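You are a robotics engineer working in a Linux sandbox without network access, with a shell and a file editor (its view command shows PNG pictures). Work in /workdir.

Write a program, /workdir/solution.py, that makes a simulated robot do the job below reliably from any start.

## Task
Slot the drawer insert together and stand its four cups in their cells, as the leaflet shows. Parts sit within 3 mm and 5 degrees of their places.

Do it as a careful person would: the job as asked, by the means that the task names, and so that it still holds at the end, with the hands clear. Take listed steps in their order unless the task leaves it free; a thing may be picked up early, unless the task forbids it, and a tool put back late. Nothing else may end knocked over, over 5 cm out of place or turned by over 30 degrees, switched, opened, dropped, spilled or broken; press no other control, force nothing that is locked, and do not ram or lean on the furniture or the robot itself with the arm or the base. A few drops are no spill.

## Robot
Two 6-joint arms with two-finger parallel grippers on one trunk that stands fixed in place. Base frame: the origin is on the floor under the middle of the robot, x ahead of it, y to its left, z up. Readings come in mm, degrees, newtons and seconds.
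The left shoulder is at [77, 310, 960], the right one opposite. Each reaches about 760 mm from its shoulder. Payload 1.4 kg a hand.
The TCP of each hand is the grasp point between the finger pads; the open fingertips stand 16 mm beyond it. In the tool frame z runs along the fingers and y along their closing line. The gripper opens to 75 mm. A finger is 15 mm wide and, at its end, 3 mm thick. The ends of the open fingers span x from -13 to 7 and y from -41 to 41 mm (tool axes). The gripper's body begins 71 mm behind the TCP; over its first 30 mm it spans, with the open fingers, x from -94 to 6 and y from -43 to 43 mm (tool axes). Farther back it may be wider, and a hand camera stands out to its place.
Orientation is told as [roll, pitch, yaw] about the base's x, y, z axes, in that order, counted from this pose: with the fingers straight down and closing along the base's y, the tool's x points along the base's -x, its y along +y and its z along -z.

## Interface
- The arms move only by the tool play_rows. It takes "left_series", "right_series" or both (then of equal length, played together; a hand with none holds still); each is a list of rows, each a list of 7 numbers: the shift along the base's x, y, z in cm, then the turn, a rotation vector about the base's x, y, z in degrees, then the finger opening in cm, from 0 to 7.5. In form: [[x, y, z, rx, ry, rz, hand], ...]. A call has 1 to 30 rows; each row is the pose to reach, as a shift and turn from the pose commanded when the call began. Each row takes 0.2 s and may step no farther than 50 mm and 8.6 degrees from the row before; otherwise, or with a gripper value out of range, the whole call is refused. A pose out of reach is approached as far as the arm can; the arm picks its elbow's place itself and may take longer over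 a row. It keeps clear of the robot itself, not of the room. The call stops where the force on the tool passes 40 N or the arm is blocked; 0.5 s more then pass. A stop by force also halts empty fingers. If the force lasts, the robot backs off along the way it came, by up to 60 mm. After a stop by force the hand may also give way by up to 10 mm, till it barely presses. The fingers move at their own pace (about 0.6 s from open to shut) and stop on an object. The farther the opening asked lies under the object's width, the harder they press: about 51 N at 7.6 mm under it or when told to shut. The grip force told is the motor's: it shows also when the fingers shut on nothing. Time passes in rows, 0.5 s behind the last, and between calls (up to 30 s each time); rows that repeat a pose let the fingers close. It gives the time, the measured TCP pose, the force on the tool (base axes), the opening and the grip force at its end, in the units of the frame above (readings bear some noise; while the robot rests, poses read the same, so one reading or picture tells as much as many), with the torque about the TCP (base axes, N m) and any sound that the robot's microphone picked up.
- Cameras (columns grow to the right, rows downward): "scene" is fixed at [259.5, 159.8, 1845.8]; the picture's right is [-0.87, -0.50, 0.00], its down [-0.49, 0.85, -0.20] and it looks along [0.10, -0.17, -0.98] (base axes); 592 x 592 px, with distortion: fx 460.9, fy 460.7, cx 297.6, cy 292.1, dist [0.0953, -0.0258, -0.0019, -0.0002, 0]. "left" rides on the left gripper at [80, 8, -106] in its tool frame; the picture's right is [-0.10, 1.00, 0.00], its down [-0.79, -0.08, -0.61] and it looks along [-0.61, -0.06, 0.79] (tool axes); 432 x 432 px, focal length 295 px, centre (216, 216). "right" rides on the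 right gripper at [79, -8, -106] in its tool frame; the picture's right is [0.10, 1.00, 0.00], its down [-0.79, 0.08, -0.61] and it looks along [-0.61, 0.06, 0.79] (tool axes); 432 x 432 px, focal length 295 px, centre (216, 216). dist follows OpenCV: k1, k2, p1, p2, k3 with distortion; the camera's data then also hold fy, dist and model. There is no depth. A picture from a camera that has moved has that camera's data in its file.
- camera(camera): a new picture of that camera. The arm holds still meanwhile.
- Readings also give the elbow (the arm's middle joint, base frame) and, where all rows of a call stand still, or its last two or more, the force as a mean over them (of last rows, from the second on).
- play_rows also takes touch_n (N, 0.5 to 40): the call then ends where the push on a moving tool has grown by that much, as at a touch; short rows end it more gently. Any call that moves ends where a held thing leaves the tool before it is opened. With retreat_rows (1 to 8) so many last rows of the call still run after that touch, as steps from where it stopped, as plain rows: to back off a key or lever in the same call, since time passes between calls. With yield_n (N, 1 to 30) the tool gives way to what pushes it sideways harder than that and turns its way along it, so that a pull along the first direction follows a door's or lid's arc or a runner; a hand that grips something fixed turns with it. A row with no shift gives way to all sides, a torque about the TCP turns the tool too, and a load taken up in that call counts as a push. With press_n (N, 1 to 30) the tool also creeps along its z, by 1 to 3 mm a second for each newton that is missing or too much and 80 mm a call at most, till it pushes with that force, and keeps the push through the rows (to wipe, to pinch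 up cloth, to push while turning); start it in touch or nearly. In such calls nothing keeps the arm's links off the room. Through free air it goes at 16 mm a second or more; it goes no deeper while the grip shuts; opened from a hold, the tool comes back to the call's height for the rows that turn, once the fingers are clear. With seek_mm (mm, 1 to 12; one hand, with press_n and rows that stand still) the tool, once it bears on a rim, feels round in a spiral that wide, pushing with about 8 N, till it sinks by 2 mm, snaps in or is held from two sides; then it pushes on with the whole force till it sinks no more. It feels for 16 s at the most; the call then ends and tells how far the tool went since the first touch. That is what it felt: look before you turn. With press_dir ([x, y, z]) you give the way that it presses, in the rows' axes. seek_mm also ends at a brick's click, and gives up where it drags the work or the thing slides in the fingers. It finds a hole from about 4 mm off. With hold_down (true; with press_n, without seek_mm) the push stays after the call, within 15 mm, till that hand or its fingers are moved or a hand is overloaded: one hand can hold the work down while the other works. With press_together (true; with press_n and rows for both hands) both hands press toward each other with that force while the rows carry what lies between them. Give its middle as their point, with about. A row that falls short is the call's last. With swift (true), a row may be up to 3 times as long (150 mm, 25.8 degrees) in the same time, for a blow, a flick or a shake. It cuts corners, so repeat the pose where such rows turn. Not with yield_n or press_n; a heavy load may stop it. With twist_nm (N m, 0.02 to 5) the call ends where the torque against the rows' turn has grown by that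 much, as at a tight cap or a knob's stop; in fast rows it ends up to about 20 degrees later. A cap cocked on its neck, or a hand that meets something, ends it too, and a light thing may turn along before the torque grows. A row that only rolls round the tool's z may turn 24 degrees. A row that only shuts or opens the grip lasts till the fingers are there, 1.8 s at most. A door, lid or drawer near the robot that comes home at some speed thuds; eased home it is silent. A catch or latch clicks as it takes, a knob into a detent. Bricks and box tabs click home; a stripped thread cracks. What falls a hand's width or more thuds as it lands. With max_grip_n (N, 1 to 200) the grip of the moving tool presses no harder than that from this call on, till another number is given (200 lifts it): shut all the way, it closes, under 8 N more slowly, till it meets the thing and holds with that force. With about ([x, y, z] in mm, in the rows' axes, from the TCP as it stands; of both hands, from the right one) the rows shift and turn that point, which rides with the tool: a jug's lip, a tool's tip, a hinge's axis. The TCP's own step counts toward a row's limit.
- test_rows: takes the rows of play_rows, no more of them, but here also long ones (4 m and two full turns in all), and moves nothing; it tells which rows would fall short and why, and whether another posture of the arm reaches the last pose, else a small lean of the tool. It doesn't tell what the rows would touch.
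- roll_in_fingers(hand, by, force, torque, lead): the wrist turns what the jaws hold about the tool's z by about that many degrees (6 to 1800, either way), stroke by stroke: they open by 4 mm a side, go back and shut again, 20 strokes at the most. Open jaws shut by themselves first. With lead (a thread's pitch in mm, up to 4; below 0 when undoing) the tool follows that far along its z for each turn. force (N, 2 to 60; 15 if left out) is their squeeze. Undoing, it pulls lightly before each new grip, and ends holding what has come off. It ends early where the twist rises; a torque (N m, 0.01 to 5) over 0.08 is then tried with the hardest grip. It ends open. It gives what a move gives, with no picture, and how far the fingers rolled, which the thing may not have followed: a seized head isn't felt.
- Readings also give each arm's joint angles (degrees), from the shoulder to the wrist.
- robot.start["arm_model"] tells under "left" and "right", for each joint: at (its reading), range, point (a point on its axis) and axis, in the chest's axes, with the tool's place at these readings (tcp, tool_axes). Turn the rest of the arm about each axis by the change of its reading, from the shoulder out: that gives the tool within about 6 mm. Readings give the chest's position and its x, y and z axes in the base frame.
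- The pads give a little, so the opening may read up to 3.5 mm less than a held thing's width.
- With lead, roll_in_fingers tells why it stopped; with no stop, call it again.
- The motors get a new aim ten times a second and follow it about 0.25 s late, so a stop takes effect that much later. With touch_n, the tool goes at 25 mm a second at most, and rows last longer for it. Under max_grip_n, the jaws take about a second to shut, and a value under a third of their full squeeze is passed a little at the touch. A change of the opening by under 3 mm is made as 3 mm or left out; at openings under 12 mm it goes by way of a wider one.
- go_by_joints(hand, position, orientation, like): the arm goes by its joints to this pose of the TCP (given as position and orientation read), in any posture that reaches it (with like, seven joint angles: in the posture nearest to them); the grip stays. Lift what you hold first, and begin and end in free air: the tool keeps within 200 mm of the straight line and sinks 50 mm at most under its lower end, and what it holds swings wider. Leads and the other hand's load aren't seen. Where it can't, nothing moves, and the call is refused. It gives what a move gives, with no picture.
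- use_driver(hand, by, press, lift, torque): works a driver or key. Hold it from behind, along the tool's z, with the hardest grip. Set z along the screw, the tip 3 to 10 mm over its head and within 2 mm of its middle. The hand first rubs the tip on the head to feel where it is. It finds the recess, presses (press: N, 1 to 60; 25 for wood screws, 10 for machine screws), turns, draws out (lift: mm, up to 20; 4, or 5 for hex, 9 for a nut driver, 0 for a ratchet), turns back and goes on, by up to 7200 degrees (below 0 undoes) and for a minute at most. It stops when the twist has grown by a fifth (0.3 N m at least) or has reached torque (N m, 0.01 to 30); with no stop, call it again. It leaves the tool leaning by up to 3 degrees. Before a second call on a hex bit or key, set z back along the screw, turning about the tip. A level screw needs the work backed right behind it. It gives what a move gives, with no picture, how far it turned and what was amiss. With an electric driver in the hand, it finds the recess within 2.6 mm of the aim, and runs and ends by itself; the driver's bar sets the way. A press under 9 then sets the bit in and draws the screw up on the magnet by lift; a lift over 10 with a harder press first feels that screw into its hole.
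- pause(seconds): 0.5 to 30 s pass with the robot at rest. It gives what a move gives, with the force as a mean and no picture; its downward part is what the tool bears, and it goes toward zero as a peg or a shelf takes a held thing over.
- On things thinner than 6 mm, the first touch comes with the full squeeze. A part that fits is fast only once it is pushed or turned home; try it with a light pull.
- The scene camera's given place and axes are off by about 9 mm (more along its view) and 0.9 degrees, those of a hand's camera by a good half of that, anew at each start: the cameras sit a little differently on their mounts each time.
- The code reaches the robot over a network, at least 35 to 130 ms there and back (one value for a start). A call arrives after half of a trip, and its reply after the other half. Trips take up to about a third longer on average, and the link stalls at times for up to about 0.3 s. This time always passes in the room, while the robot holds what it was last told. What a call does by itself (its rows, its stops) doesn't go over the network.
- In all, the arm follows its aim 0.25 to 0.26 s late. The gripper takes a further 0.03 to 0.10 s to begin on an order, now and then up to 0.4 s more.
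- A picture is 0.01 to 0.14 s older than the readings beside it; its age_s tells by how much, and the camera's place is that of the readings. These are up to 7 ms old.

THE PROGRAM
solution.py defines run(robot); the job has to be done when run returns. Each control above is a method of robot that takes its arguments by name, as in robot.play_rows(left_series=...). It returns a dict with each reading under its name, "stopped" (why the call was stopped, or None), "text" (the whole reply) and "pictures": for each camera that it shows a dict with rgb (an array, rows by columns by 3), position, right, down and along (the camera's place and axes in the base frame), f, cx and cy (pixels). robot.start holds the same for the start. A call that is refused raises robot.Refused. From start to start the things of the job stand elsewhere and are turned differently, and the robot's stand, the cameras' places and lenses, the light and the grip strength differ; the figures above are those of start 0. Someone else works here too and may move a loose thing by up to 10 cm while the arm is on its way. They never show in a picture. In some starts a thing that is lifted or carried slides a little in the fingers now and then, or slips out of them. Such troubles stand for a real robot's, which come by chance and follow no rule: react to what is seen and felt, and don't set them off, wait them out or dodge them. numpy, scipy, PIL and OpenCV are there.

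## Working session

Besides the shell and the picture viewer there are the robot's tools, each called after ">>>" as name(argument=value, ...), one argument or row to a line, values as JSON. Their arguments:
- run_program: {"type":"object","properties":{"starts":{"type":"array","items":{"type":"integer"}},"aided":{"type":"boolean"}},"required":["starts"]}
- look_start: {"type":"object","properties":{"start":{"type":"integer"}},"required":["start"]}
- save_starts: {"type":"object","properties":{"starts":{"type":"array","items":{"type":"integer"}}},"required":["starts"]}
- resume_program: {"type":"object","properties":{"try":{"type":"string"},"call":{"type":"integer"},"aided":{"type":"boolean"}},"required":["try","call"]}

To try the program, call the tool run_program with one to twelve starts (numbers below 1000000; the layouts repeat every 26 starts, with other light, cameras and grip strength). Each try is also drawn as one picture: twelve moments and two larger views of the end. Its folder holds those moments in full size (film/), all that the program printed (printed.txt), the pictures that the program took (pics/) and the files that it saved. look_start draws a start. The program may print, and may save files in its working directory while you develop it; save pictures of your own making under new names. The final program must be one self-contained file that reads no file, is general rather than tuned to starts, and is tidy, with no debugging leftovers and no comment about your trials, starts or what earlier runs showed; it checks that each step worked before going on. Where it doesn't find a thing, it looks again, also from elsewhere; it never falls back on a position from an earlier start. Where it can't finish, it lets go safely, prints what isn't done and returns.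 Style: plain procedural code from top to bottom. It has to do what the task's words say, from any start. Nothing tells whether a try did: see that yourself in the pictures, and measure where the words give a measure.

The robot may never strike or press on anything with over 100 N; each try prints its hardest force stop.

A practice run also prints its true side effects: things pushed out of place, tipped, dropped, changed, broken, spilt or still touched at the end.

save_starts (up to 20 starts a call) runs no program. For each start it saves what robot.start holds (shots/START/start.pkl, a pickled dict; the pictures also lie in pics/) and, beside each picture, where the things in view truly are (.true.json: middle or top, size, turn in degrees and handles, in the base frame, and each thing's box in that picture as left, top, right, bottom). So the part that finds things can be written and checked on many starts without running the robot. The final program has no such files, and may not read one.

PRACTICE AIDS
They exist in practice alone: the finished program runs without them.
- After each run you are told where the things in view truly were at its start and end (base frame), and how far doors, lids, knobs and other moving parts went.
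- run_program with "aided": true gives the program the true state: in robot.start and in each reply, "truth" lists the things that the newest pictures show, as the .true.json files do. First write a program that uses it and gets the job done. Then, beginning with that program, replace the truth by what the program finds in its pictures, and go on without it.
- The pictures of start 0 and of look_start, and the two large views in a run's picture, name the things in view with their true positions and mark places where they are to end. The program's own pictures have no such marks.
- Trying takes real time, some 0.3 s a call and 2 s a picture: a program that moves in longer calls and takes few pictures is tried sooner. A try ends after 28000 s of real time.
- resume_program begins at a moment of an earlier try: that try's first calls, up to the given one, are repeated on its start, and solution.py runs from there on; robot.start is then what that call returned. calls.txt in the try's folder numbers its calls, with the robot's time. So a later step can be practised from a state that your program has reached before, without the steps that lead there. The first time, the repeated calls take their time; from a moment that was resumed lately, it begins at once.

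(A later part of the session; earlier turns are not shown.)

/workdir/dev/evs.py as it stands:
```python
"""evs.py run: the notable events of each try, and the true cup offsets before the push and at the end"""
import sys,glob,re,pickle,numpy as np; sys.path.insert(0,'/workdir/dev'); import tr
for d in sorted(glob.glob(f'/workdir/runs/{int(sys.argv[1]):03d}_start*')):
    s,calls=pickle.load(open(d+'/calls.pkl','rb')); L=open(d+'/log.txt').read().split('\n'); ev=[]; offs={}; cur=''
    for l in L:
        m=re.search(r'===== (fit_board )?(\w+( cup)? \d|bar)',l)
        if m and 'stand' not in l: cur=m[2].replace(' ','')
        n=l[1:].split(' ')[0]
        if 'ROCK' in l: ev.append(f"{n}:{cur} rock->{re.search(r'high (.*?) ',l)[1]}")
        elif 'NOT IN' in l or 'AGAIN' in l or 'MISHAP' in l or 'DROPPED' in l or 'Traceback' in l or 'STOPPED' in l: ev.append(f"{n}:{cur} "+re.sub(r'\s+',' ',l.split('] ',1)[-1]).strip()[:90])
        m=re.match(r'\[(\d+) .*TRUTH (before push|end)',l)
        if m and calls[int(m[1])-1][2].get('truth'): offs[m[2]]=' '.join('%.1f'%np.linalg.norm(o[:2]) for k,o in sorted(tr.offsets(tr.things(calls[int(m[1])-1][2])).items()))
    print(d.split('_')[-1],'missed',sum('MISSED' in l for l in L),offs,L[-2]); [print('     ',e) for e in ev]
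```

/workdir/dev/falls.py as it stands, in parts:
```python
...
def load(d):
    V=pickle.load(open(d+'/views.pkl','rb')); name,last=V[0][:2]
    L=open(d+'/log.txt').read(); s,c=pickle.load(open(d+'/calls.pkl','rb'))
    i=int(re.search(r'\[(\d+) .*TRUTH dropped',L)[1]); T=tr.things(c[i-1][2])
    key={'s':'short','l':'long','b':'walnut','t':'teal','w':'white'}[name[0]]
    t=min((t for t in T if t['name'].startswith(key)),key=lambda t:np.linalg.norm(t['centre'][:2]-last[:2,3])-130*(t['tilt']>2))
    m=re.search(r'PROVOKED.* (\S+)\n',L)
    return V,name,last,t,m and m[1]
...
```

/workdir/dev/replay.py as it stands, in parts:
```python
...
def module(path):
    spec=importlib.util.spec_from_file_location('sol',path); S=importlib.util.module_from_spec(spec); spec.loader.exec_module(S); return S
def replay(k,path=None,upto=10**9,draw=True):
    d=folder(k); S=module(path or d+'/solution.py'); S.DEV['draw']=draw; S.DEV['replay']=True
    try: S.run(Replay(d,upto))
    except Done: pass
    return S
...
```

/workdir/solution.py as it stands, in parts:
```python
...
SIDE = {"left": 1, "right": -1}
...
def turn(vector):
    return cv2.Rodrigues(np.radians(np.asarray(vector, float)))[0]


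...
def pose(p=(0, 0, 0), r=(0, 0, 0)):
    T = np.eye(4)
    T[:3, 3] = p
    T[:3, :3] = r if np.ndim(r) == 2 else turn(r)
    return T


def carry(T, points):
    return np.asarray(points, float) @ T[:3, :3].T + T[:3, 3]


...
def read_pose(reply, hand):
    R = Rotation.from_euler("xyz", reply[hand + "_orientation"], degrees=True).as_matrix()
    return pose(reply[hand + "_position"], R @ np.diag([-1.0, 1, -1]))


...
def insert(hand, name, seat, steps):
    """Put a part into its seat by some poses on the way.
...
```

>>> run_program(
  starts=[285,311,337,349],
  aided=true,
)

```text
start 285: the program ran to its end; ended at 1046 s after 621 calls; force stops 0; side effects: none; picture: runs/041_start285/film.png
truly, at the start (base frame, mm): insert frame middle [552.0, 7.0, 768.0], turned 94.0 degrees; short divider middle [525.0, 279.0, 765.0], turned 0.0 degrees; short divider middle [525.0, 211.0, 765.0], turned 0.0 degrees; long divider middle [525.0, 313.0, 765.0], turned 0.0 degrees; long divider middle [525.0, 245.0, 765.0], turned 0.0 degrees; long divider middle [525.0, 177.0, 765.0], turned 0.0 degrees; walnut rest bar middle [525.0, -160.0, 757.0], turned 0.0 degrees; teal insert cup middle [497.0, -250.0, 773.0], turned -179.0 degrees; white insert cup middle [396.0, -213.0, 773.0], turned -101.0 degrees; white insert cup middle [691.0, -205.0, 773.0], turned 103.0 degrees; teal insert cup middle [649.0, -336.0, 773.0], turned -113.0 degrees; brown mailer left front ear middle [397.0, -478.0, 741.0], turned to -0.0 degrees (shut 90.0, open 0.0); brown mailer front wall middle [396.0, -600.0, 741.0], turned to 0.0 degrees (shut 90.0, open 0.0); brown mailer left outer wall middle [490.0, -469.0, 741.0], turned to 0.0 degrees (shut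 90.0, open 0.0); brown mailer left wall top middle [490.0, -433.0, 741.0], turned to 0.0 degrees (shut 90.0, open 0.0); brown mailer left inner wall middle [490.0, -398.0, 741.0], turned to 0.0 degrees (shut 90.0, open 0.0)
truly, at the end (base frame, mm): insert frame middle [528.0, 5.0, 768.0], turned 90.0 degrees; short divider middle [513.0, 5.0, 771.0], turned -90.0 degrees; short divider middle [450.0, 5.0, 771.0], turned -90.0 degrees; long divider middle [528.0, -55.0, 771.0], turned -180.0 degrees; long divider middle [527.0, 5.0, 771.0], turned -180.0 degrees; long divider middle [527.0, 66.0, 771.0], turned -180.0 degrees; walnut rest bar middle [598.0, 5.0, 789.0], turned 90.0 degrees; teal insert cup middle [481.0, 96.0, 779.0], turned -90.0 degrees; white insert cup middle [480.0, -25.0, 779.0], turned -89.0 degrees; white insert cup middle [419.0, 36.0, 779.0], turned -180.0 degrees; teal insert cup middle [420.0, -86.0, 779.0], turned -90.0 degrees; brown mailer left front ear middle [397.0, -478.0, 741.0], turned to -0.0 degrees (shut 90.0, open 0.0); brown mailer front wall middle [396.0, -600.0, 741.0], turned to 0.0 degrees (shut 90.0, open 0.0); brown mailer left wall top middle [490.0, -433.0, 741.0], turned to 0.0 degrees (shut 90.0, open 0.0); brown mailer left outer wall middle [490.0, -469.0, 741.0], turned to 0.0 degrees (shut 90.0, open 0.0); brown mailer left inner wall middle [490.0, -398.0, 741.0], turned to 0.0 degrees (shut 90.0, open 0.0)
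truly, parts that move: brown mailer left front ear turns from 90 (shut) to 0 (open) degrees: -0 at the start, -0 to -0 on the way, -0 at the end; brown mailer front wall turns from 90 (shut) to 0 (open) degrees: 0 at the start, 0 to 0 on the way, 0 at the end; brown mailer left outer wall turns from 90 (shut) to 0 (open) degrees: 0 at the start, 0 to 0 on the way, 0 at the end; brown mailer left wall top turns from 90 (shut) to 0 (open) degrees: 0 at the start, 0 to 0 on the way, 0 at the end; brown mailer left inner wall turns from 90 (shut) to 0 (open) degrees: 0 at the start, 0 to 0 on the way, 0 at the end; brown mailer left back ear turns from 90 (shut) to 0 (open) degrees: 0 at the start, 0 to 0 on the way, 0 at the end; brown mailer left lid wing turns from 90 (shut) to 0 (open) degrees: 0 at the start, 0 to 0 on the way, 0 at the end
All dividers, the bar and the cups are in their places.

start 311: the program ran to its end; ended at 1079 s after 680 calls; force stops 0; side effects: none; picture: runs/041_start311/film.png
truly, at the start (base frame, mm): insert frame middle [552.0, 7.0, 768.0], turned 94.0 degrees; short divider middle [525.0, 279.0, 765.0], turned 0.0 degrees; short divider middle [525.0, 211.0, 765.0], turned 0.0 degrees; long divider middle [525.0, 313.0, 765.0], turned 0.0 degrees; long divider middle [525.0, 245.0, 765.0], turned 0.0 degrees; long divider middle [525.0, 177.0, 765.0], turned 0.0 degrees; walnut rest bar middle [525.0, -160.0, 757.0], turned 0.0 degrees; teal insert cup middle [497.0, -250.0, 773.0], turned -179.0 degrees; white insert cup middle [396.0, -213.0, 773.0], turned -101.0 degrees; white insert cup middle [691.0, -205.0, 773.0], turned 103.0 degrees; teal insert cup middle [649.0, -336.0, 773.0], turned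 -113.0 degrees; brown mailer left front ear middle [397.0, -478.0, 741.0], turned to -0.0 degrees (shut 90.0, open 0.0); brown mailer front wall middle [396.0, -600.0, 741.0], turned to 0.0 degrees (shut 90.0, open 0.0); brown mailer left outer wall middle [490.0, -469.0, 741.0], turned to 0.0 degrees (shut 90.0, open 0.0); brown mailer left wall top middle [490.0, -433.0, 741.0], turned to 0.0 degrees (shut 90.0, open 0.0); brown mailer left inner wall middle [490.0, -398.0, 741.0], turned to 0.0 degrees (shut 90.0, open 0.0)
truly, at the end (base frame, mm): insert frame middle [529.0, 6.0, 768.0], turned 91.0 degrees; short divider middle [514.0, 6.0, 771.0], turned -89.0 degrees; short divider middle [451.0, 5.0, 771.0], turned -89.0 degrees; long divider middle [530.0, -54.0, 771.0], turned -179.0 degrees; long divider middle [529.0, 6.0, 771.0], turned -179.0 degrees; long divider middle [528.0, 67.0, 771.0], turned -179.0 degrees; walnut rest bar middle [599.0, 7.0, 789.0], turned 91.0 degrees; teal insert cup middle [482.0, 96.0, 779.0], turned -89.0 degrees; white insert cup middle [482.0, -24.0, 779.0], turned -89.0 degrees; white insert cup middle [420.0, 36.0, 779.0], turned 180.0 degrees; teal insert cup middle [422.0, -87.0, 779.0], turned -89.0 degrees; brown mailer left front ear middle [397.0, -478.0, 741.0], turned to -0.0 degrees (shut 90.0, open 0.0); brown mailer front wall middle [396.0, -600.0, 741.0], turned to 0.0 degrees (shut 90.0, open 0.0); brown mailer left wall top middle [490.0, -433.0, 741.0], turned to 0.0 degrees (shut 90.0, open 0.0); brown mailer left outer wall middle [490.0, -469.0, 741.0], turned to 0.0 degrees (shut 90.0, open 0.0); brown mailer left inner wall middle [490.0, -398.0, 741.0], turned to 0.0 degrees (shut 90.0, open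 0.0)
truly, parts that move: brown mailer left front ear turns from 90 (shut) to 0 (open) degrees: -0 at the start, -0 to -0 on the way, -0 at the end; brown mailer front wall turns from 90 (shut) to 0 (open) degrees: 0 at the start, 0 to 0 on the way, 0 at the end; brown mailer left outer wall turns from 90 (shut) to 0 (open) degrees: 0 at the start, 0 to 0 on the way, 0 at the end; brown mailer left wall top turns from 90 (shut) to 0 (open) degrees: 0 at the start, 0 to 0 on the way, 0 at the end; brown mailer left inner wall turns from 90 (shut) to 0 (open) degrees: 0 at the start, 0 to 0 on the way, 0 at the end; brown mailer left back ear turns from 90 (shut) to 0 (open) degrees: 0 at the start, 0 to 0 on the way, 0 at the end; brown mailer left lid wing turns from 90 (shut) to 0 (open) degrees: 0 at the start, 0 to 0 on the way, 0 at the end
All dividers, the bar and the cups are in their places.

start 337: the program ran to its end; ended at 1018 s after 620 calls; force stops 0; side effects: none; picture: runs/041_start337/film.png
truly, at the start (base frame, mm): insert frame middle [552.0, 7.0, 768.0], turned 94.0 degrees; short divider middle [525.0, 279.0, 765.0], turned 0.0 degrees; short divider middle [525.0, 211.0, 765.0], turned 0.0 degrees; long divider middle [525.0, 313.0, 765.0], turned 0.0 degrees; long divider middle [525.0, 245.0, 765.0], turned 0.0 degrees; long divider middle [525.0, 177.0, 765.0], turned 0.0 degrees; walnut rest bar middle [525.0, -160.0, 757.0], turned 0.0 degrees; teal insert cup middle [497.0, -250.0, 773.0], turned -179.0 degrees; white insert cup middle [396.0, -213.0, 773.0], turned -101.0 degrees; white insert cup middle [691.0, -205.0, 773.0], turned 103.0 degrees; teal insert cup middle [649.0, -336.0, 773.0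], turned -113.0 degrees; brown mailer left front ear middle [397.0, -478.0, 741.0], turned to -0.0 degrees (shut 90.0, open 0.0); brown mailer front wall middle [396.0, -600.0, 741.0], turned to 0.0 degrees (shut 90.0, open 0.0); brown mailer left outer wall middle [490.0, -469.0, 741.0], turned to 0.0 degrees (shut 90.0, open 0.0); brown mailer left wall top middle [490.0, -433.0, 741.0], turned to 0.0 degrees (shut 90.0, open 0.0); brown mailer left inner wall middle [490.0, -398.0, 741.0], turned to 0.0 degrees (shut 90.0, open 0.0)
truly, at the end (base frame, mm): insert frame middle [531.0, 5.0, 768.0], turned 90.0 degrees; short divider middle [516.0, 5.0, 771.0], turned -90.0 degrees; short divider middle [453.0, 5.0, 771.0], turned -90.0 degrees; long divider middle [531.0, -55.0, 771.0], turned -180.0 degrees; long divider middle [530.0, 6.0, 771.0], turned -180.0 degrees; long divider middle [531.0, 66.0, 771.0], turned -180.0 degrees; walnut rest bar middle [601.0, 6.0, 789.0], turned 90.0 degrees; teal insert cup middle [484.0, 97.0, 779.0], turned -89.0 degrees; white insert cup middle [484.0, -25.0, 779.0], turned -90.0 degrees; white insert cup middle [421.0, 37.0, 779.0], turned -179.0 degrees; teal insert cup middle [421.0, -85.0, 779.0], turned 0.0 degrees; brown mailer left front ear middle [397.0, -478.0, 741.0], turned to -0.0 degrees (shut 90.0, open 0.0); brown mailer front wall middle [396.0, -600.0, 741.0], turned to 0.0 degrees (shut 90.0, open 0.0); brown mailer left wall top middle [490.0, -433.0, 741.0], turned to 0.0 degrees (shut 90.0, open 0.0); brown mailer left outer wall middle [490.0, -469.0, 741.0], turned to 0.0 degrees (shut 90.0, open 0.0); brown mailer left inner wall middle [490.0, -398.0, 741.0], turned to 0.0 degrees (shut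 90.0, open 0.0)
truly, parts that move: brown mailer left front ear turns from 90 (shut) to 0 (open) degrees: -0 at the start, -0 to -0 on the way, -0 at the end; brown mailer front wall turns from 90 (shut) to 0 (open) degrees: 0 at the start, 0 to 0 on the way, 0 at the end; brown mailer left outer wall turns from 90 (shut) to 0 (open) degrees: 0 at the start, 0 to 0 on the way, 0 at the end; brown mailer left wall top turns from 90 (shut) to 0 (open) degrees: 0 at the start, 0 to 0 on the way, 0 at the end; brown mailer left inner wall turns from 90 (shut) to 0 (open) degrees: 0 at the start, 0 to 0 on the way, 0 at the end; brown mailer left back ear turns from 90 (shut) to 0 (open) degrees: 0 at the start, 0 to 0 on the way, 0 at the end; brown mailer left lid wing turns from 90 (shut) to 0 (open) degrees: 0 at the start, 0 to 0 on the way, 0 at the end
All dividers, the bar and the cups are in their places.

start 349: the program ran to its end; ended at 1102 s after 668 calls; force stops 0; side effects: none; picture: runs/041_start349/film.png
truly, at the start (base frame, mm): insert frame middle [539.0, -50.0, 768.0], turned 87.0 degrees; short divider middle [525.0, 229.0, 765.0], turned 0.0 degrees; short divider middle [525.0, 161.0, 765.0], turned 0.0 degrees; long divider middle [525.0, 263.0, 765.0], turned 0.0 degrees; long divider middle [525.0, 195.0, 765.0], turned 0.0 degrees; long divider middle [525.0, 127.0, 765.0], turned 0.0 degrees; walnut rest bar middle [525.0, -210.0, 757.0], turned 0.0 degrees; teal insert cup middle [385.0, -343.0, 773.0], turned -105.0 degrees; white insert cup middle [362.0, -242.0, 773.0], turned -4.0 degrees; white insert cup middle [766.0, -288.0, 773.0], turned 163.0 degrees; teal insert cup middle [582.0, -298.0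, 773.0], turned -94.0 degrees; brown mailer left front ear middle [397.0, -528.0, 741.0], turned to -0.0 degrees (shut 90.0, open 0.0); brown mailer front wall middle [396.0, -650.0, 741.0], turned to 0.0 degrees (shut 90.0, open 0.0); brown mailer left wall top middle [490.0, -483.0, 741.0], turned to 0.0 degrees (shut 90.0, open 0.0); brown mailer left outer wall middle [490.0, -519.0, 741.0], turned to 0.0 degrees (shut 90.0, open 0.0); brown mailer left inner wall middle [490.0, -448.0, 741.0], turned to 0.0 degrees (shut 90.0, open 0.0)
truly, at the end (base frame, mm): insert frame middle [518.0, -39.0, 768.0], turned 90.0 degrees; short divider middle [502.0, -40.0, 771.0], turned -90.0 degrees; short divider middle [439.0, -39.0, 771.0], turned -90.0 degrees; long divider middle [517.0, -100.0, 771.0], turned 180.0 degrees; long divider middle [517.0, -39.0, 771.0], turned 180.0 degrees; long divider middle [517.0, 21.0, 771.0], turned 180.0 degrees; walnut rest bar middle [587.0, -39.0, 789.0], turned 90.0 degrees; teal insert cup middle [471.0, 51.0, 779.0], turned -1.0 degrees; white insert cup middle [471.0, -70.0, 779.0], turned 0.0 degrees; white insert cup middle [408.0, -8.0, 779.0], turned -90.0 degrees; teal insert cup middle [408.0, -130.0, 779.0], turned -90.0 degrees; brown mailer left front ear middle [397.0, -528.0, 741.0], turned to -0.0 degrees (shut 90.0, open 0.0); brown mailer left inner wall middle [490.0, -448.0, 741.0], turned to 0.0 degrees (shut 90.0, open 0.0); brown mailer left wall top middle [490.0, -483.0, 741.0], turned to 0.0 degrees (shut 90.0, open 0.0); brown mailer left outer wall middle [490.0, -519.0, 741.0], turned to 0.0 degrees (shut 90.0, open 0.0); brown mailer front wall middle [396.0, -650.0, 741.0], turned to 0.0 degrees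 (shut 90.0, open 0.0)
truly, parts that move: brown mailer left front ear turns from 90 (shut) to 0 (open) degrees: -0 at the start, -0 to -0 on the way, -0 at the end; brown mailer front wall turns from 90 (shut) to 0 (open) degrees: 0 at the start, 0 to 0 on the way, 0 at the end; brown mailer left wall top turns from 90 (shut) to 0 (open) degrees: 0 at the start, 0 to 0 on the way, 0 at the end; brown mailer left outer wall turns from 90 (shut) to 0 (open) degrees: 0 at the start, 0 to 0 on the way, 0 at the end; brown mailer left inner wall turns from 90 (shut) to 0 (open) degrees: 0 at the start, 0 to 0 on the way, 0 at the end; brown mailer left back ear turns from 90 (shut) to 0 (open) degrees: 0 at the start, 0 to 0 on the way, 0 at the end; brown mailer left lid wing turns from 90 (shut) to 0 (open) degrees: 0 at the start, 0 to 0 on the way, 0 at the end
All dividers, the bar and the cups are in their places.
```

```bash
cd /workdir; python3 dev/evs.py 41; for d in runs/041_*; do grep -h "plan" $d/log.txt | sed -E 's/^\[[^]]*\] +plan//' | tr '\n' '|'; echo; done; python3 - <<'E'
import pickle,glob,sys,numpy as np
sys.path.insert(0,'dev'); import replay
S=replay.module('/workdir/solution.py')
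for d in sorted(glob.glob('runs/041*')):
    s,calls=pickle.load(open(d+'/calls.pkl','rb'))
    print(d[9:],'nearest to the stand',round(min(np.linalg.norm(np.maximum(S.carry(S.read_pose(rep,h),[80,8*S.SIDE[h],-106])[::2]-[160,830],0)) for n,kw,rep in calls if n=='play_rows' for h in S.HANDS)))
E
```

```text
start285 missed 1 {'before push': '1.6 1.5 1.5 1.1', 'end': '1.6 1.0 1.4 0.3'} cpu 114
      378:bar rock->-0.2
start311 missed 2 {'before push': '1.3 1.3 2.0 1.1', 'end': '1.1 1.7 1.3 1.1'} cpu 133
      570:tealcup2 STOPPED None ["right hand out of reach, approached as far as the arm can: row 4 (row 4: th
      571:tealcup2 STOPPED None ["right hand out of reach, approached as far as the arm can: row 1 (row 1: th
      572:tealcup2 STOPPED None ["right hand out of reach, approached as far as the arm can: row 2 (row 2: th
      576:tealcup2 STOPPED None ["right hand out of reach, approached as far as the arm can: row 2 (row 2: th
      580:tealcup2 STOPPED None ["right hand out of reach, approached as far as the arm can: row 1 (row 1: th
      581:tealcup2 STOPPED None ["right hand out of reach, approached as far as the arm can: row 1 (row 1: th
      582:tealcup2 STOPPED None ["right hand out of reach, approached as far as the arm can: row 1 (row 1: th
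start337 missed 0 {'before push': '0.6 0.9 0.9 1.3', 'end': '0.6 1.5 0.4 1.0'} cpu 105
start349 missed 4 {'before push': '0.7 1.0 0.7 1.1', 'end': '0.1 1.0 0.5 0.5'} cpu 139
      16:shift_frame4 MISHAP the frame has moved
      73:short1 rock->9.9
      73:short1 NOT IN
 1 0.8 0.8 right 3 2 20 None| 1 0.7 0.7 right 0 3 25 None| 1 1.5 1.5 right 3 2 35 None| 1 2.8 2.8 right 0 3 40 None|
 1 0.8 0.8 right 3 2 20 None| 1 0.7 0.7 right 0 3 25 None| 1 1.5 1.5 right 3 2 35 None| 1 3.0 3.0 right 0 3 40 None|
 1 0.8 0.8 right 3 2 20 None| 1 0.7 0.7 right 0 3 25 None| 1 1.8 1.8 right 3 3 35 None| 1 2.8 2.8 right 0 3 40 None|
 1 0.6 0.6 right 3 2 20 None| 1 0.7 0.7 right 3 3 20 None| 1 0.5 0.5 right 3 2 20 None| 3 inf 7.0 right 3 0 60 [ 380.   -353.75]| 1 1.0 1.0 right 0 3 20 None|
start285 nearest to the stand 47
start311 nearest to the stand 46
start337 nearest to the stand 109
start349 nearest to the stand 82
```

```bash
cd /workdir; grep STOPPED runs/041_start311/log.txt | cut -c1-10,85-220 | head -3; python3 - <<'E'
import pickle,sys,numpy as np
sys.path.insert(0,'dev'); import replay
S=replay.module('/workdir/solution.py'); np.set_printoptions(precision=0,suppress=True)
s,calls=pickle.load(open('runs/041_start311/calls.pkl','rb')); cmd=S.read_pose(s,'right')
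lens=lambda T:S.carry(T,[80,-8,-106])[::2]; dist=lambda T:round(np.linalg.norm(np.maximum(lens(T)-[160,830],0)))
for i,(n,kw,rep) in enumerate(calls[:570],1):
    if n=='play_rows' and 'right_series' in kw:
        rows=[S.pose(cmd[:3,3]+10*np.array(r[:3]),S.turn(r[3:6])@cmd[:3,:3]) for r in kw['right_series']]; cmd=rows[-1]
        if i>555: print(i,'command',[dist(T) for T in rows],lens(cmd),'read',dist(S.read_pose(rep,'right')),lens(S.read_pose(rep,'right')))
E
```

```text
[570 910s] row 4 (row 4: the arm would meet the robot's body; short by 3.0 mm and 0.0 degrees)"]
[571 911s] row 1 (row 1: the arm would meet the robot's body; short by 4.0 mm and 1.0 degrees)"]
[572 912s] row 2 (row 2: the arm would meet the robot's body; short by 4.0 mm and 0.0 degrees)"]
558 command [71, 67, 64, 63, 63, 63] [187. 887.] read 66 [185. 891.]
561 command [67, 67, 67, 67, 67] [183. 893.] read 65 [182. 891.]
564 command [67, 68, 68, 69, 70, 70, 71, 72, 73, 74, 75, 76, 77, 77, 78, 78, 78, 78] [198. 898.] read 77 [194. 899.]
567 command [69, 67, 65, 61, 58, 54, 52, 50, 49, 49, 49] [192. 868.] read 54 [192. 874.]
570 command [46, 42, 40, 40, 40] [191. 855.] read 48 [193. 864.]
```

```bash
cd /workdir; python3 - <<'E'
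import pickle,glob,sys,re,numpy as np
sys.path.insert(0,'dev'); import replay
S=replay.module('/workdir/solution.py'); R={}
for d in sorted(glob.glob('runs/0[1234]*')):
    k=int(d[5:8])
    if k not in(15,16,17,18,19,20,36,39): continue
    try: s,calls=pickle.load(open(d+'/calls.pkl','rb'))
    except Exception: continue
    steps=[(int(l[1:].split()[0]),l.split('=====')[1].split('[')[0].strip()) for l in open(d+'/log.txt') if '=====' in l]; near={}
    for i,(n,kw,rep) in enumerate(calls,1):
        if n!='play_rows': continue
        for h in S.HANDS:
            v=np.linalg.norm(np.maximum(S.carry(S.read_pose(rep,h),[80,8*S.SIDE[h],-106])[::2]-[160,830],0))
            if v<72: st=[t for j,t in steps if j<i][-1]+' '+h[0]; near[st]=min(near.get(st,99),round(v))
    for st,v in near.items(): R.setdefault((int(d.split('start')[1])%26,re.sub(r'(teal|white) cup \d','cup',st)),[]).append(v)
print({k:sorted(v) for k,v in sorted(R.items())})
E
```

```text
{(2, 'fit_board long 1 l'): [60, 61, 65], (3, 'fit_board long 1 l'): [57, 62, 65, 66], (6, 'cup r'): [63, 64, 64], (10, 'cup r'): [65, 66, 70], (11, 'cup r'): [65], (12, 'cup r'): [71], (12, 'fit_board long 1 l'): [64, 66], (17, 'fit_board long 1 l'): [62, 64], (17, 'stand_cup 4 r'): [63], (19, 'cup r'): [70], (21, 'fit_board long 1 l'): [61, 63], (25, 'cup r'): [39, 41, 43, 43, 46]}
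```

```bash
cd /workdir && ls && grep -n "STAND_EDGE" -r src && diff -r src dev/src_b
```

```text
dev
mont.py
pics
runs
shots
solution.py
src
start0
summ.py
src/e_motion.py:147:STAND_EDGE = np.array([160, 830])   # x and z of the upper front edge of the robot's own stand
src/e_motion.py:156:    clear = norm(np.maximum(lens[::2] - STAND_EDGE, 0)) > 48
diff -r src/e_motion.py dev/src_b/e_motion.py
147d146
< STAND_EDGE = np.array([160, 830])   # x and z of the upper front edge of the robot's own stand
153d151
<     """Whether the arm takes that pose short of its full stretch, with its camera clear of the stand."""
155,157c153
<     lens = carry(chain(hand, q)[2], [80, 8 * SIDE[hand], -106])
<     clear = norm(np.maximum(lens[::2] - STAND_EDGE, 0)) > 48
<     return clear and reach < stretch and (q > JOINT_LOW).all() and (q < JOINT_HIGH).all()
---
>     return reach < stretch and (q > JOINT_LOW).all() and (q < JOINT_HIGH).all()
```

```bash
cd /workdir && cat src/e_motion.py
```

```text
# ---------------------------------------------------------------- moving

# How far each joint's command has to lead before the joint follows, going up and going down.
FRICTION = np.array([[0.4, 1.15, 0.75, 0.65, 0.65, 0.7], [0.4, 1.65, 0.9, 0.75, 0.7, 0.65]])


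def arms_met():
    return "other arm" in now["reply"]["text"]


def play(commands, **options):
    """Play lists of commanded poses, one list a hand. False if the robot stopped short."""
    length = max(len(poses) for poses in commands.values())
    tracks = {hand: [arms[hand]["command"]] for hand in commands}
    for k in range(length):
        steps = {hand: (tracks[hand][-1], poses[min(k, len(poses) - 1)]) for hand, poses in commands.items()}
        n = int(max(max(norm(difference(*s)[:3]) / 48, norm(difference(*s)[3:]) / 8.3) for s in steps.values())) + 1
        for hand, (a, b) in steps.items():
            tracks[hand] += [between(a, b, (i + 1) / n) for i in range(n)]
    for first in range(1, len(next(iter(tracks.values()))), 30):
        series = {}
        for hand, track in tracks.items():
            origin = arms[hand]["command"]
            series[hand + "_series"] = [[*map(float, (T[:3, 3] - origin[:3, 3]) / 10),
                                         *map(float, turn_vector(T[:3, :3] @ origin[:3, :3].T)),
                                         float(arms[hand]["opening"]) / 10] for T in track[first:first + 30]]
        reply = now["robot"].play_rows(**series, **options)
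        for hand, track in tracks.items():
            arms[hand]["command"] = track[first:first + 30][-1]
        take_readings(reply)
        if "left the tool" in (reply["stopped"] or ""):
            note("STOPPED", reply["stopped"])  #DEV
            for hand in HANDS:
                arms[hand]["command"] = read_pose(reply, hand)
            take_readings(now["robot"].pause(seconds=1.5))
            check_holds()
            return False
        if arms_met():
            now["berth"] = min(now["berth"] + 8, 120)
        cut_short = reply["stopped"] or "out of reach" in reply["text"]
        if cut_short: note("STOPPED", reply["stopped"], [l for l in reply["text"].split("\n") if "reach" in l])  #DEV
        for hand in HANDS if reply["stopped"] else tracks if cut_short else ():
            arm = arms[hand]
            lead = np.clip(solve_joints(hand, arm["command"])[0] - arm["q"], -arm["band"][1], arm["band"][0])
            arm.update(command=chain(hand, arm["q"] + lead * (not reply["stopped"]))[2], adrift=True,
                       band=FRICTION + (arm["band"] - FRICTION).mean(0))
        check_holds()
        if cut_short:
            return False
    return True


def check_holds():
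    for hand in HANDS:
        name = arms[hand]["holds"]
        if name and arms[hand]["gap"] < size_of(name)[1]:
            arms[hand].update(holds=None, lost=name)
            put(name, None, where(name), np.zeros(6))
            things[name]["known"] = False
            raise Mishap(f"the {name} slipped out of the {hand} hand")


def follow(paths, free=True):
    """Move along lists of joint angles, leading each joint by its friction.

    In free air, what is left over at the end corrects the friction. After a stop the command itself is in doubt,
    and is corrected instead until all joints have made a long move.
    """
    commands, ends = {}, {}
    for hand, path in paths.items():
        arm = arms[hand]
        up, down = arm["band"]
        lead = np.clip(solve_joints(hand, arm["command"])[0] - arm["q"], -down, up)
        path = np.vstack([path, path[-1], path[-1]])
        turning_point, direction, commands[hand] = arm["q"], np.zeros(6), []
        for k, q in enumerate(path):
            step = path[min(k + 1, len(path) - 1)] - turning_point
            moves = (step * direction > 0) | (np.abs(step) > 0.07)
            direction = np.where(moves, np.sign(step), direction)
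            turning_point = turning_point + moves * step
            lead = np.where(direction > 0, up, np.where(direction < 0, -down, lead))
            aim = np.where(direction != 0, q, arm["q"]) + lead
            commands[hand].append(chain(hand, aim)[2])
        ends[hand] = (arm["q"], aim, direction)
    done = play(commands)
    for hand, (before, aim, direction) in ends.items() if done and free else ():
        arm = arms[hand]
        if arm["adrift"]:
            lead = np.where(direction > 0, arm["band"][0], -arm["band"][1])
            arm.update(command=chain(hand, np.where(direction != 0, arm["q"] + lead, aim))[2],
                       adrift=np.abs(arm["q"] - before).min() < 2)
            continue
        for j in np.flatnonzero(direction):
            band, way = arm["band"], int(direction[j] < 0)
            share = 0.3 if abs(arm["q"][j] - before[j]) > 10 else 0.6
            band[way, j] += share * (direction[j] * (aim[j] - arm["q"][j]) - band[way, j])
        if np.abs(arm["band"] - np.clip(arm["band"], 0.3 * FRICTION, 1.7 * FRICTION + 0.2)).max() > 0.15: note("   CLIP", hand, *(arm["band"] - FRICTION))  #DEV
        arm["band"] = np.clip(arm["band"], 0.3 * FRICTION, 1.7 * FRICTION + 0.2)
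    return done


def within_range(q):
    return np.clip(q, JOINT_LOW - [0, 0, 4, 1, 1, 2], JOINT_HIGH + 1)


def eased(n):
    return (1 - np.cos(np.pi * np.arange(1, n + 1) / n)) / 2


def back_off(hand):
    play({hand: [pose([0, 40 * SIDE[hand], 15]) @ arms[hand]["command"]]})


def slide(hand, *goals, pace=10, free=True):
    """Move the tool on straight lines through true poses, by about pace mm a row. An idle arm makes way for it."""
    for _ in range(3):
        path, start = [], where(hand)
        for goal in goals:
            d = difference(start, goal)
            sweep = np.abs(joints_for(hand, goal)[0] - joints_for(hand, start)[0]).max()
            n = int(max(norm(d[:3]) + 3 * norm(d[3:]), 5 * sweep) / pace) + 1
            path += [joints_for(hand, between(start, goal, share))[0] for share in eased(n)]
            start = goal
        if follow({hand: within_range(path)}, free) or not arms_met() or arms[OTHER[hand]]["holds"]:
            return
        back_off(OTHER[hand])


def settle(hand, goal, within=1.2, tries=4):
    """Close the last millimetres to a true pose."""
    for _ in range(tries):
        d = difference(where(hand), goal)
        if norm(d[:3]) < within and norm(d[3:]) < 0.35 * within:
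            break
        slide(hand, goal, pace=6)


def set_opening(hand, opening, force=None):
    if opening != arms[hand]["opening"]:
        arms[hand]["opening"] = opening
        play({hand: [arms[hand]["command"]] * (8 if force else 5)}, **({"max_grip_n": force} if force else {}))


# ---------------------------------------------------------------- keeping clear

TALLEST = 72   # nothing that the hands pass over stands higher
STAND_EDGE = np.array([160, 830])   # x and z of the upper front edge of the robot's own stand
HAND_BALLS = np.array([[0, 0, 0, 25], [-12, 0, -38, 48], [-44, 0, -88, 66], [-44, 0, -160, 52],
                       [30, 0, -112, 30], [80, 0, -106, 34]])


def reachable(hand, T, stretch=502):
    """Whether the arm takes that pose short of its full stretch, with its camera clear of the stand."""
    q, reach = joints_for(hand, T)
    lens = carry(chain(hand, q)[2], [80, 8 * SIDE[hand], -106])
    clear = norm(np.maximum(lens[::2] - STAND_EDGE, 0)) > 48
    return clear and reach < stretch and (q > JOINT_LOW).all() and (q < JOINT_HIGH).all()


def drawn_in(hand, T):
    """The pose, brought nearer to the shoulder if it is too far out."""
    inward = (shoulder_axis(hand) - T[:3, 3]) * [1, 1, 0]
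    return pose(inward / norm(inward) * max(0, 1.1 * (joints_for(hand, T)[1] - 500))) @ T


def load_points(hand):
    """Points along the lower and upper side of what the hand holds, in the tool's axes."""
    name = arms[hand]["holds"]
    if not name:
        return np.zeros((0, 3))
    half, _, height = size_of(name)
    return carry(inv(where(hand)) @ where(name), [[x, 0, z] for x in np.linspace(-half, half, 7) for z in (0, height)])


def arm_balls(hand, T):
    """Balls that cover the arm and its load with the tool at T, each as middle and radius."""
    joints = chain(hand, solve_joints(hand, T)[0])[1]
    links = [[*(a + share * (b - a)), 48] for a, b in zip(joints[1:3], joints[2:4]) for share in (0.25, 0.5, 0.75, 1)]
    load = carry(T, load_points(hand))
    return np.vstack([np.c_[carry(T, HAND_BALLS[:, :3]), HAND_BALLS[:, 3]], links, np.c_[load, np.full(len(load), 25)]])


def fine_balls(hand, T, gap):
    """Small balls along the fingers and the gripper's lower side, and one round the camera."""
    share = np.linspace(0, 1, 6)[:, None]
    finger = np.vstack([(1 - share) * [x, gap / 2 + 1, 15, 2] + share * [far, gap / 2 + 9, -62, 9]
                        for x, far in ((4, 6), (-6, -52))])
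    body = [[x, y, -80, 18] for x in (-88, -44, 0) for y in (-40, 0, 40)]
    balls = np.vstack([finger, finger * [1, -1, 1, 1], body, [86, 8 * SIDE[hand], -117, 20]])
    return np.c_[carry(T, balls[:, :3]), balls[:, 3]]


def clearance(balls, others):
    return (norm(balls[:, None, :3] - others[:, :3], axis=2) - balls[:, 3:] - others[:, 3]).min()


def room(balls, ignore):
    """The least distance between some balls and the known things."""
    gaps = []
    for name, T in solids(now["x"]).items():
        if name not in ignore:
            boxes, points = things[name]["shape"]["boxes"], carry(inv(T), balls[:, :3])
            outside = np.maximum(np.maximum(boxes[:, 0::2].min(0) - points, points - boxes[:, 1::2].max(0)), 0)
            gaps.append((norm(outside, axis=1) - balls[:, 3]).min())
    return min(gaps)


def rest_pose(hand):
    return tool_pose((280, 450 * SIDE[hand], TABLE_Z + 250), 0, 5)


def best_way(hand, start, T):
    """A path of joint angles to a true pose, over the things and past the other arm, and its margin."""
    end, others, load = joints_for(hand, T)[0], arm_balls(OTHER[hand], where(OTHER[hand])), load_points(hand)
    rows = int(max(norm(chain(hand, start)[2][:3, 3] - T[:3, 3]) / 28, np.abs(end - start).max() / 5)) + 3
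    other_holds = bool(arms[OTHER[hand]]["holds"])
    ways = []
    for up, back in ((0, 0), (40, 0), (100, 0), (40, 90), (150, 90)):
        path, margins = [], []
        for share in [0, *eased(rows + (up + back) // 15)]:
            arch = np.sin(np.pi * share) ** 0.6 if 0 < share < 1 else 0
            bent = pose([-back * arch, 0, up * arch]) @ chain(hand, start + share * (end - start))[2]
            path.append(within_range(solve_joints(hand, bent)[0]))
            tool = true_tool(hand, path[-1], now["x"])
            balls = fine_balls(hand, tool, arms[hand]["gap"])
            lowest = np.r_[balls[:, 2] - balls[:, 3], carry(tool, load)[:, 2]].min()
            apart = clearance(arm_balls(hand, tool), others) + 28 * other_holds
            margins.append([lowest - TABLE_Z - TALLEST - 15, apart - now["berth"]])
        excused = np.minimum(np.minimum(margins[0], np.multiply(margins[-1], [1, other_holds])) - 2, 0)
        ways.append(((margins - excused).min(), path[1:]))
        if ways[-1][0] >= 0:
            break
    return max(ways, key=lambda way: way[0])


def travel(hand, T):
    """Go through free air to a true pose; if the other arm is in the way, go round or park it."""
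    mover = hand if arms[OTHER[hand]]["holds"] else OTHER[hand]
    for stopped_before in (False, True):
        margin, path = best_way(hand, arms[hand]["q"], T)
        if margin < 0 or stopped_before:
            note("   parks", mover, margin)  #DEV
            follow({mover: best_way(mover, arms[mover]["q"], rest_pose(mover))[1]})
            margin, path = best_way(hand, arms[hand]["q"], T)
        if margin > -20 and follow({hand: path}):
            return
        if arms_met():
            back_off(hand)
    raise Mishap(f"the {hand} arm's way is blocked")


def view_pose(hand, target, yaw, slant, distance):
    """The tool's pose from which its camera sees the target, at that slant from the vertical, clear of the fingers."""
    sight = tool_pose((0, 0, 0), yaw, slant)[:3, 2]
    return tool_pose(target - distance * sight, yaw, slant - 24) @ pose([-80, -8 * SIDE[hand], 106])


def go_to_view(hand, points, yaw, slant, distance, busy=()):
    """Go to the pose nearest to the wished view that sees the points past the other arm's busy poses."""
    points = np.atleast_2d(points)
    others = np.vstack([arm_balls(OTHER[hand], T) for T in busy or [rest_pose(OTHER[hand])]])
    changes = [(a, b, c) for a in range(-75, 76, 15) for b in range(-30, 31, 10) for c in range(0, 241, 40)]
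    for a, b, c in sorted(changes, key=lambda v: norm(np.divide(v, [30, 15, 70]) - now["variation"])):
        T = view_pose(hand, points.mean(0), yaw + a, slant + b, distance + c)
        if not 20 < slant + b < 72 or T[2, 3] < TABLE_Z + 125 or T[0, 3] < 200:
            continue
        if not reachable(hand, T, 495) or solve_joints(hand, T)[1] < 235:
            continue
        lens = carry(T, [80, 0, -106])
        sights = np.array([[*(lens + share * (p - lens)), 0] for p in points for share in np.arange(0.2, 0.7, 0.1)])
        if clearance(arm_balls(hand, T), others) > now["berth"] and clearance(sights, others) > 0:
            note("   view", hand, yaw + a, slant + b, distance + c)  #DEV
            return travel(hand, T)
    raise Mishap("there is no place to look from")
```

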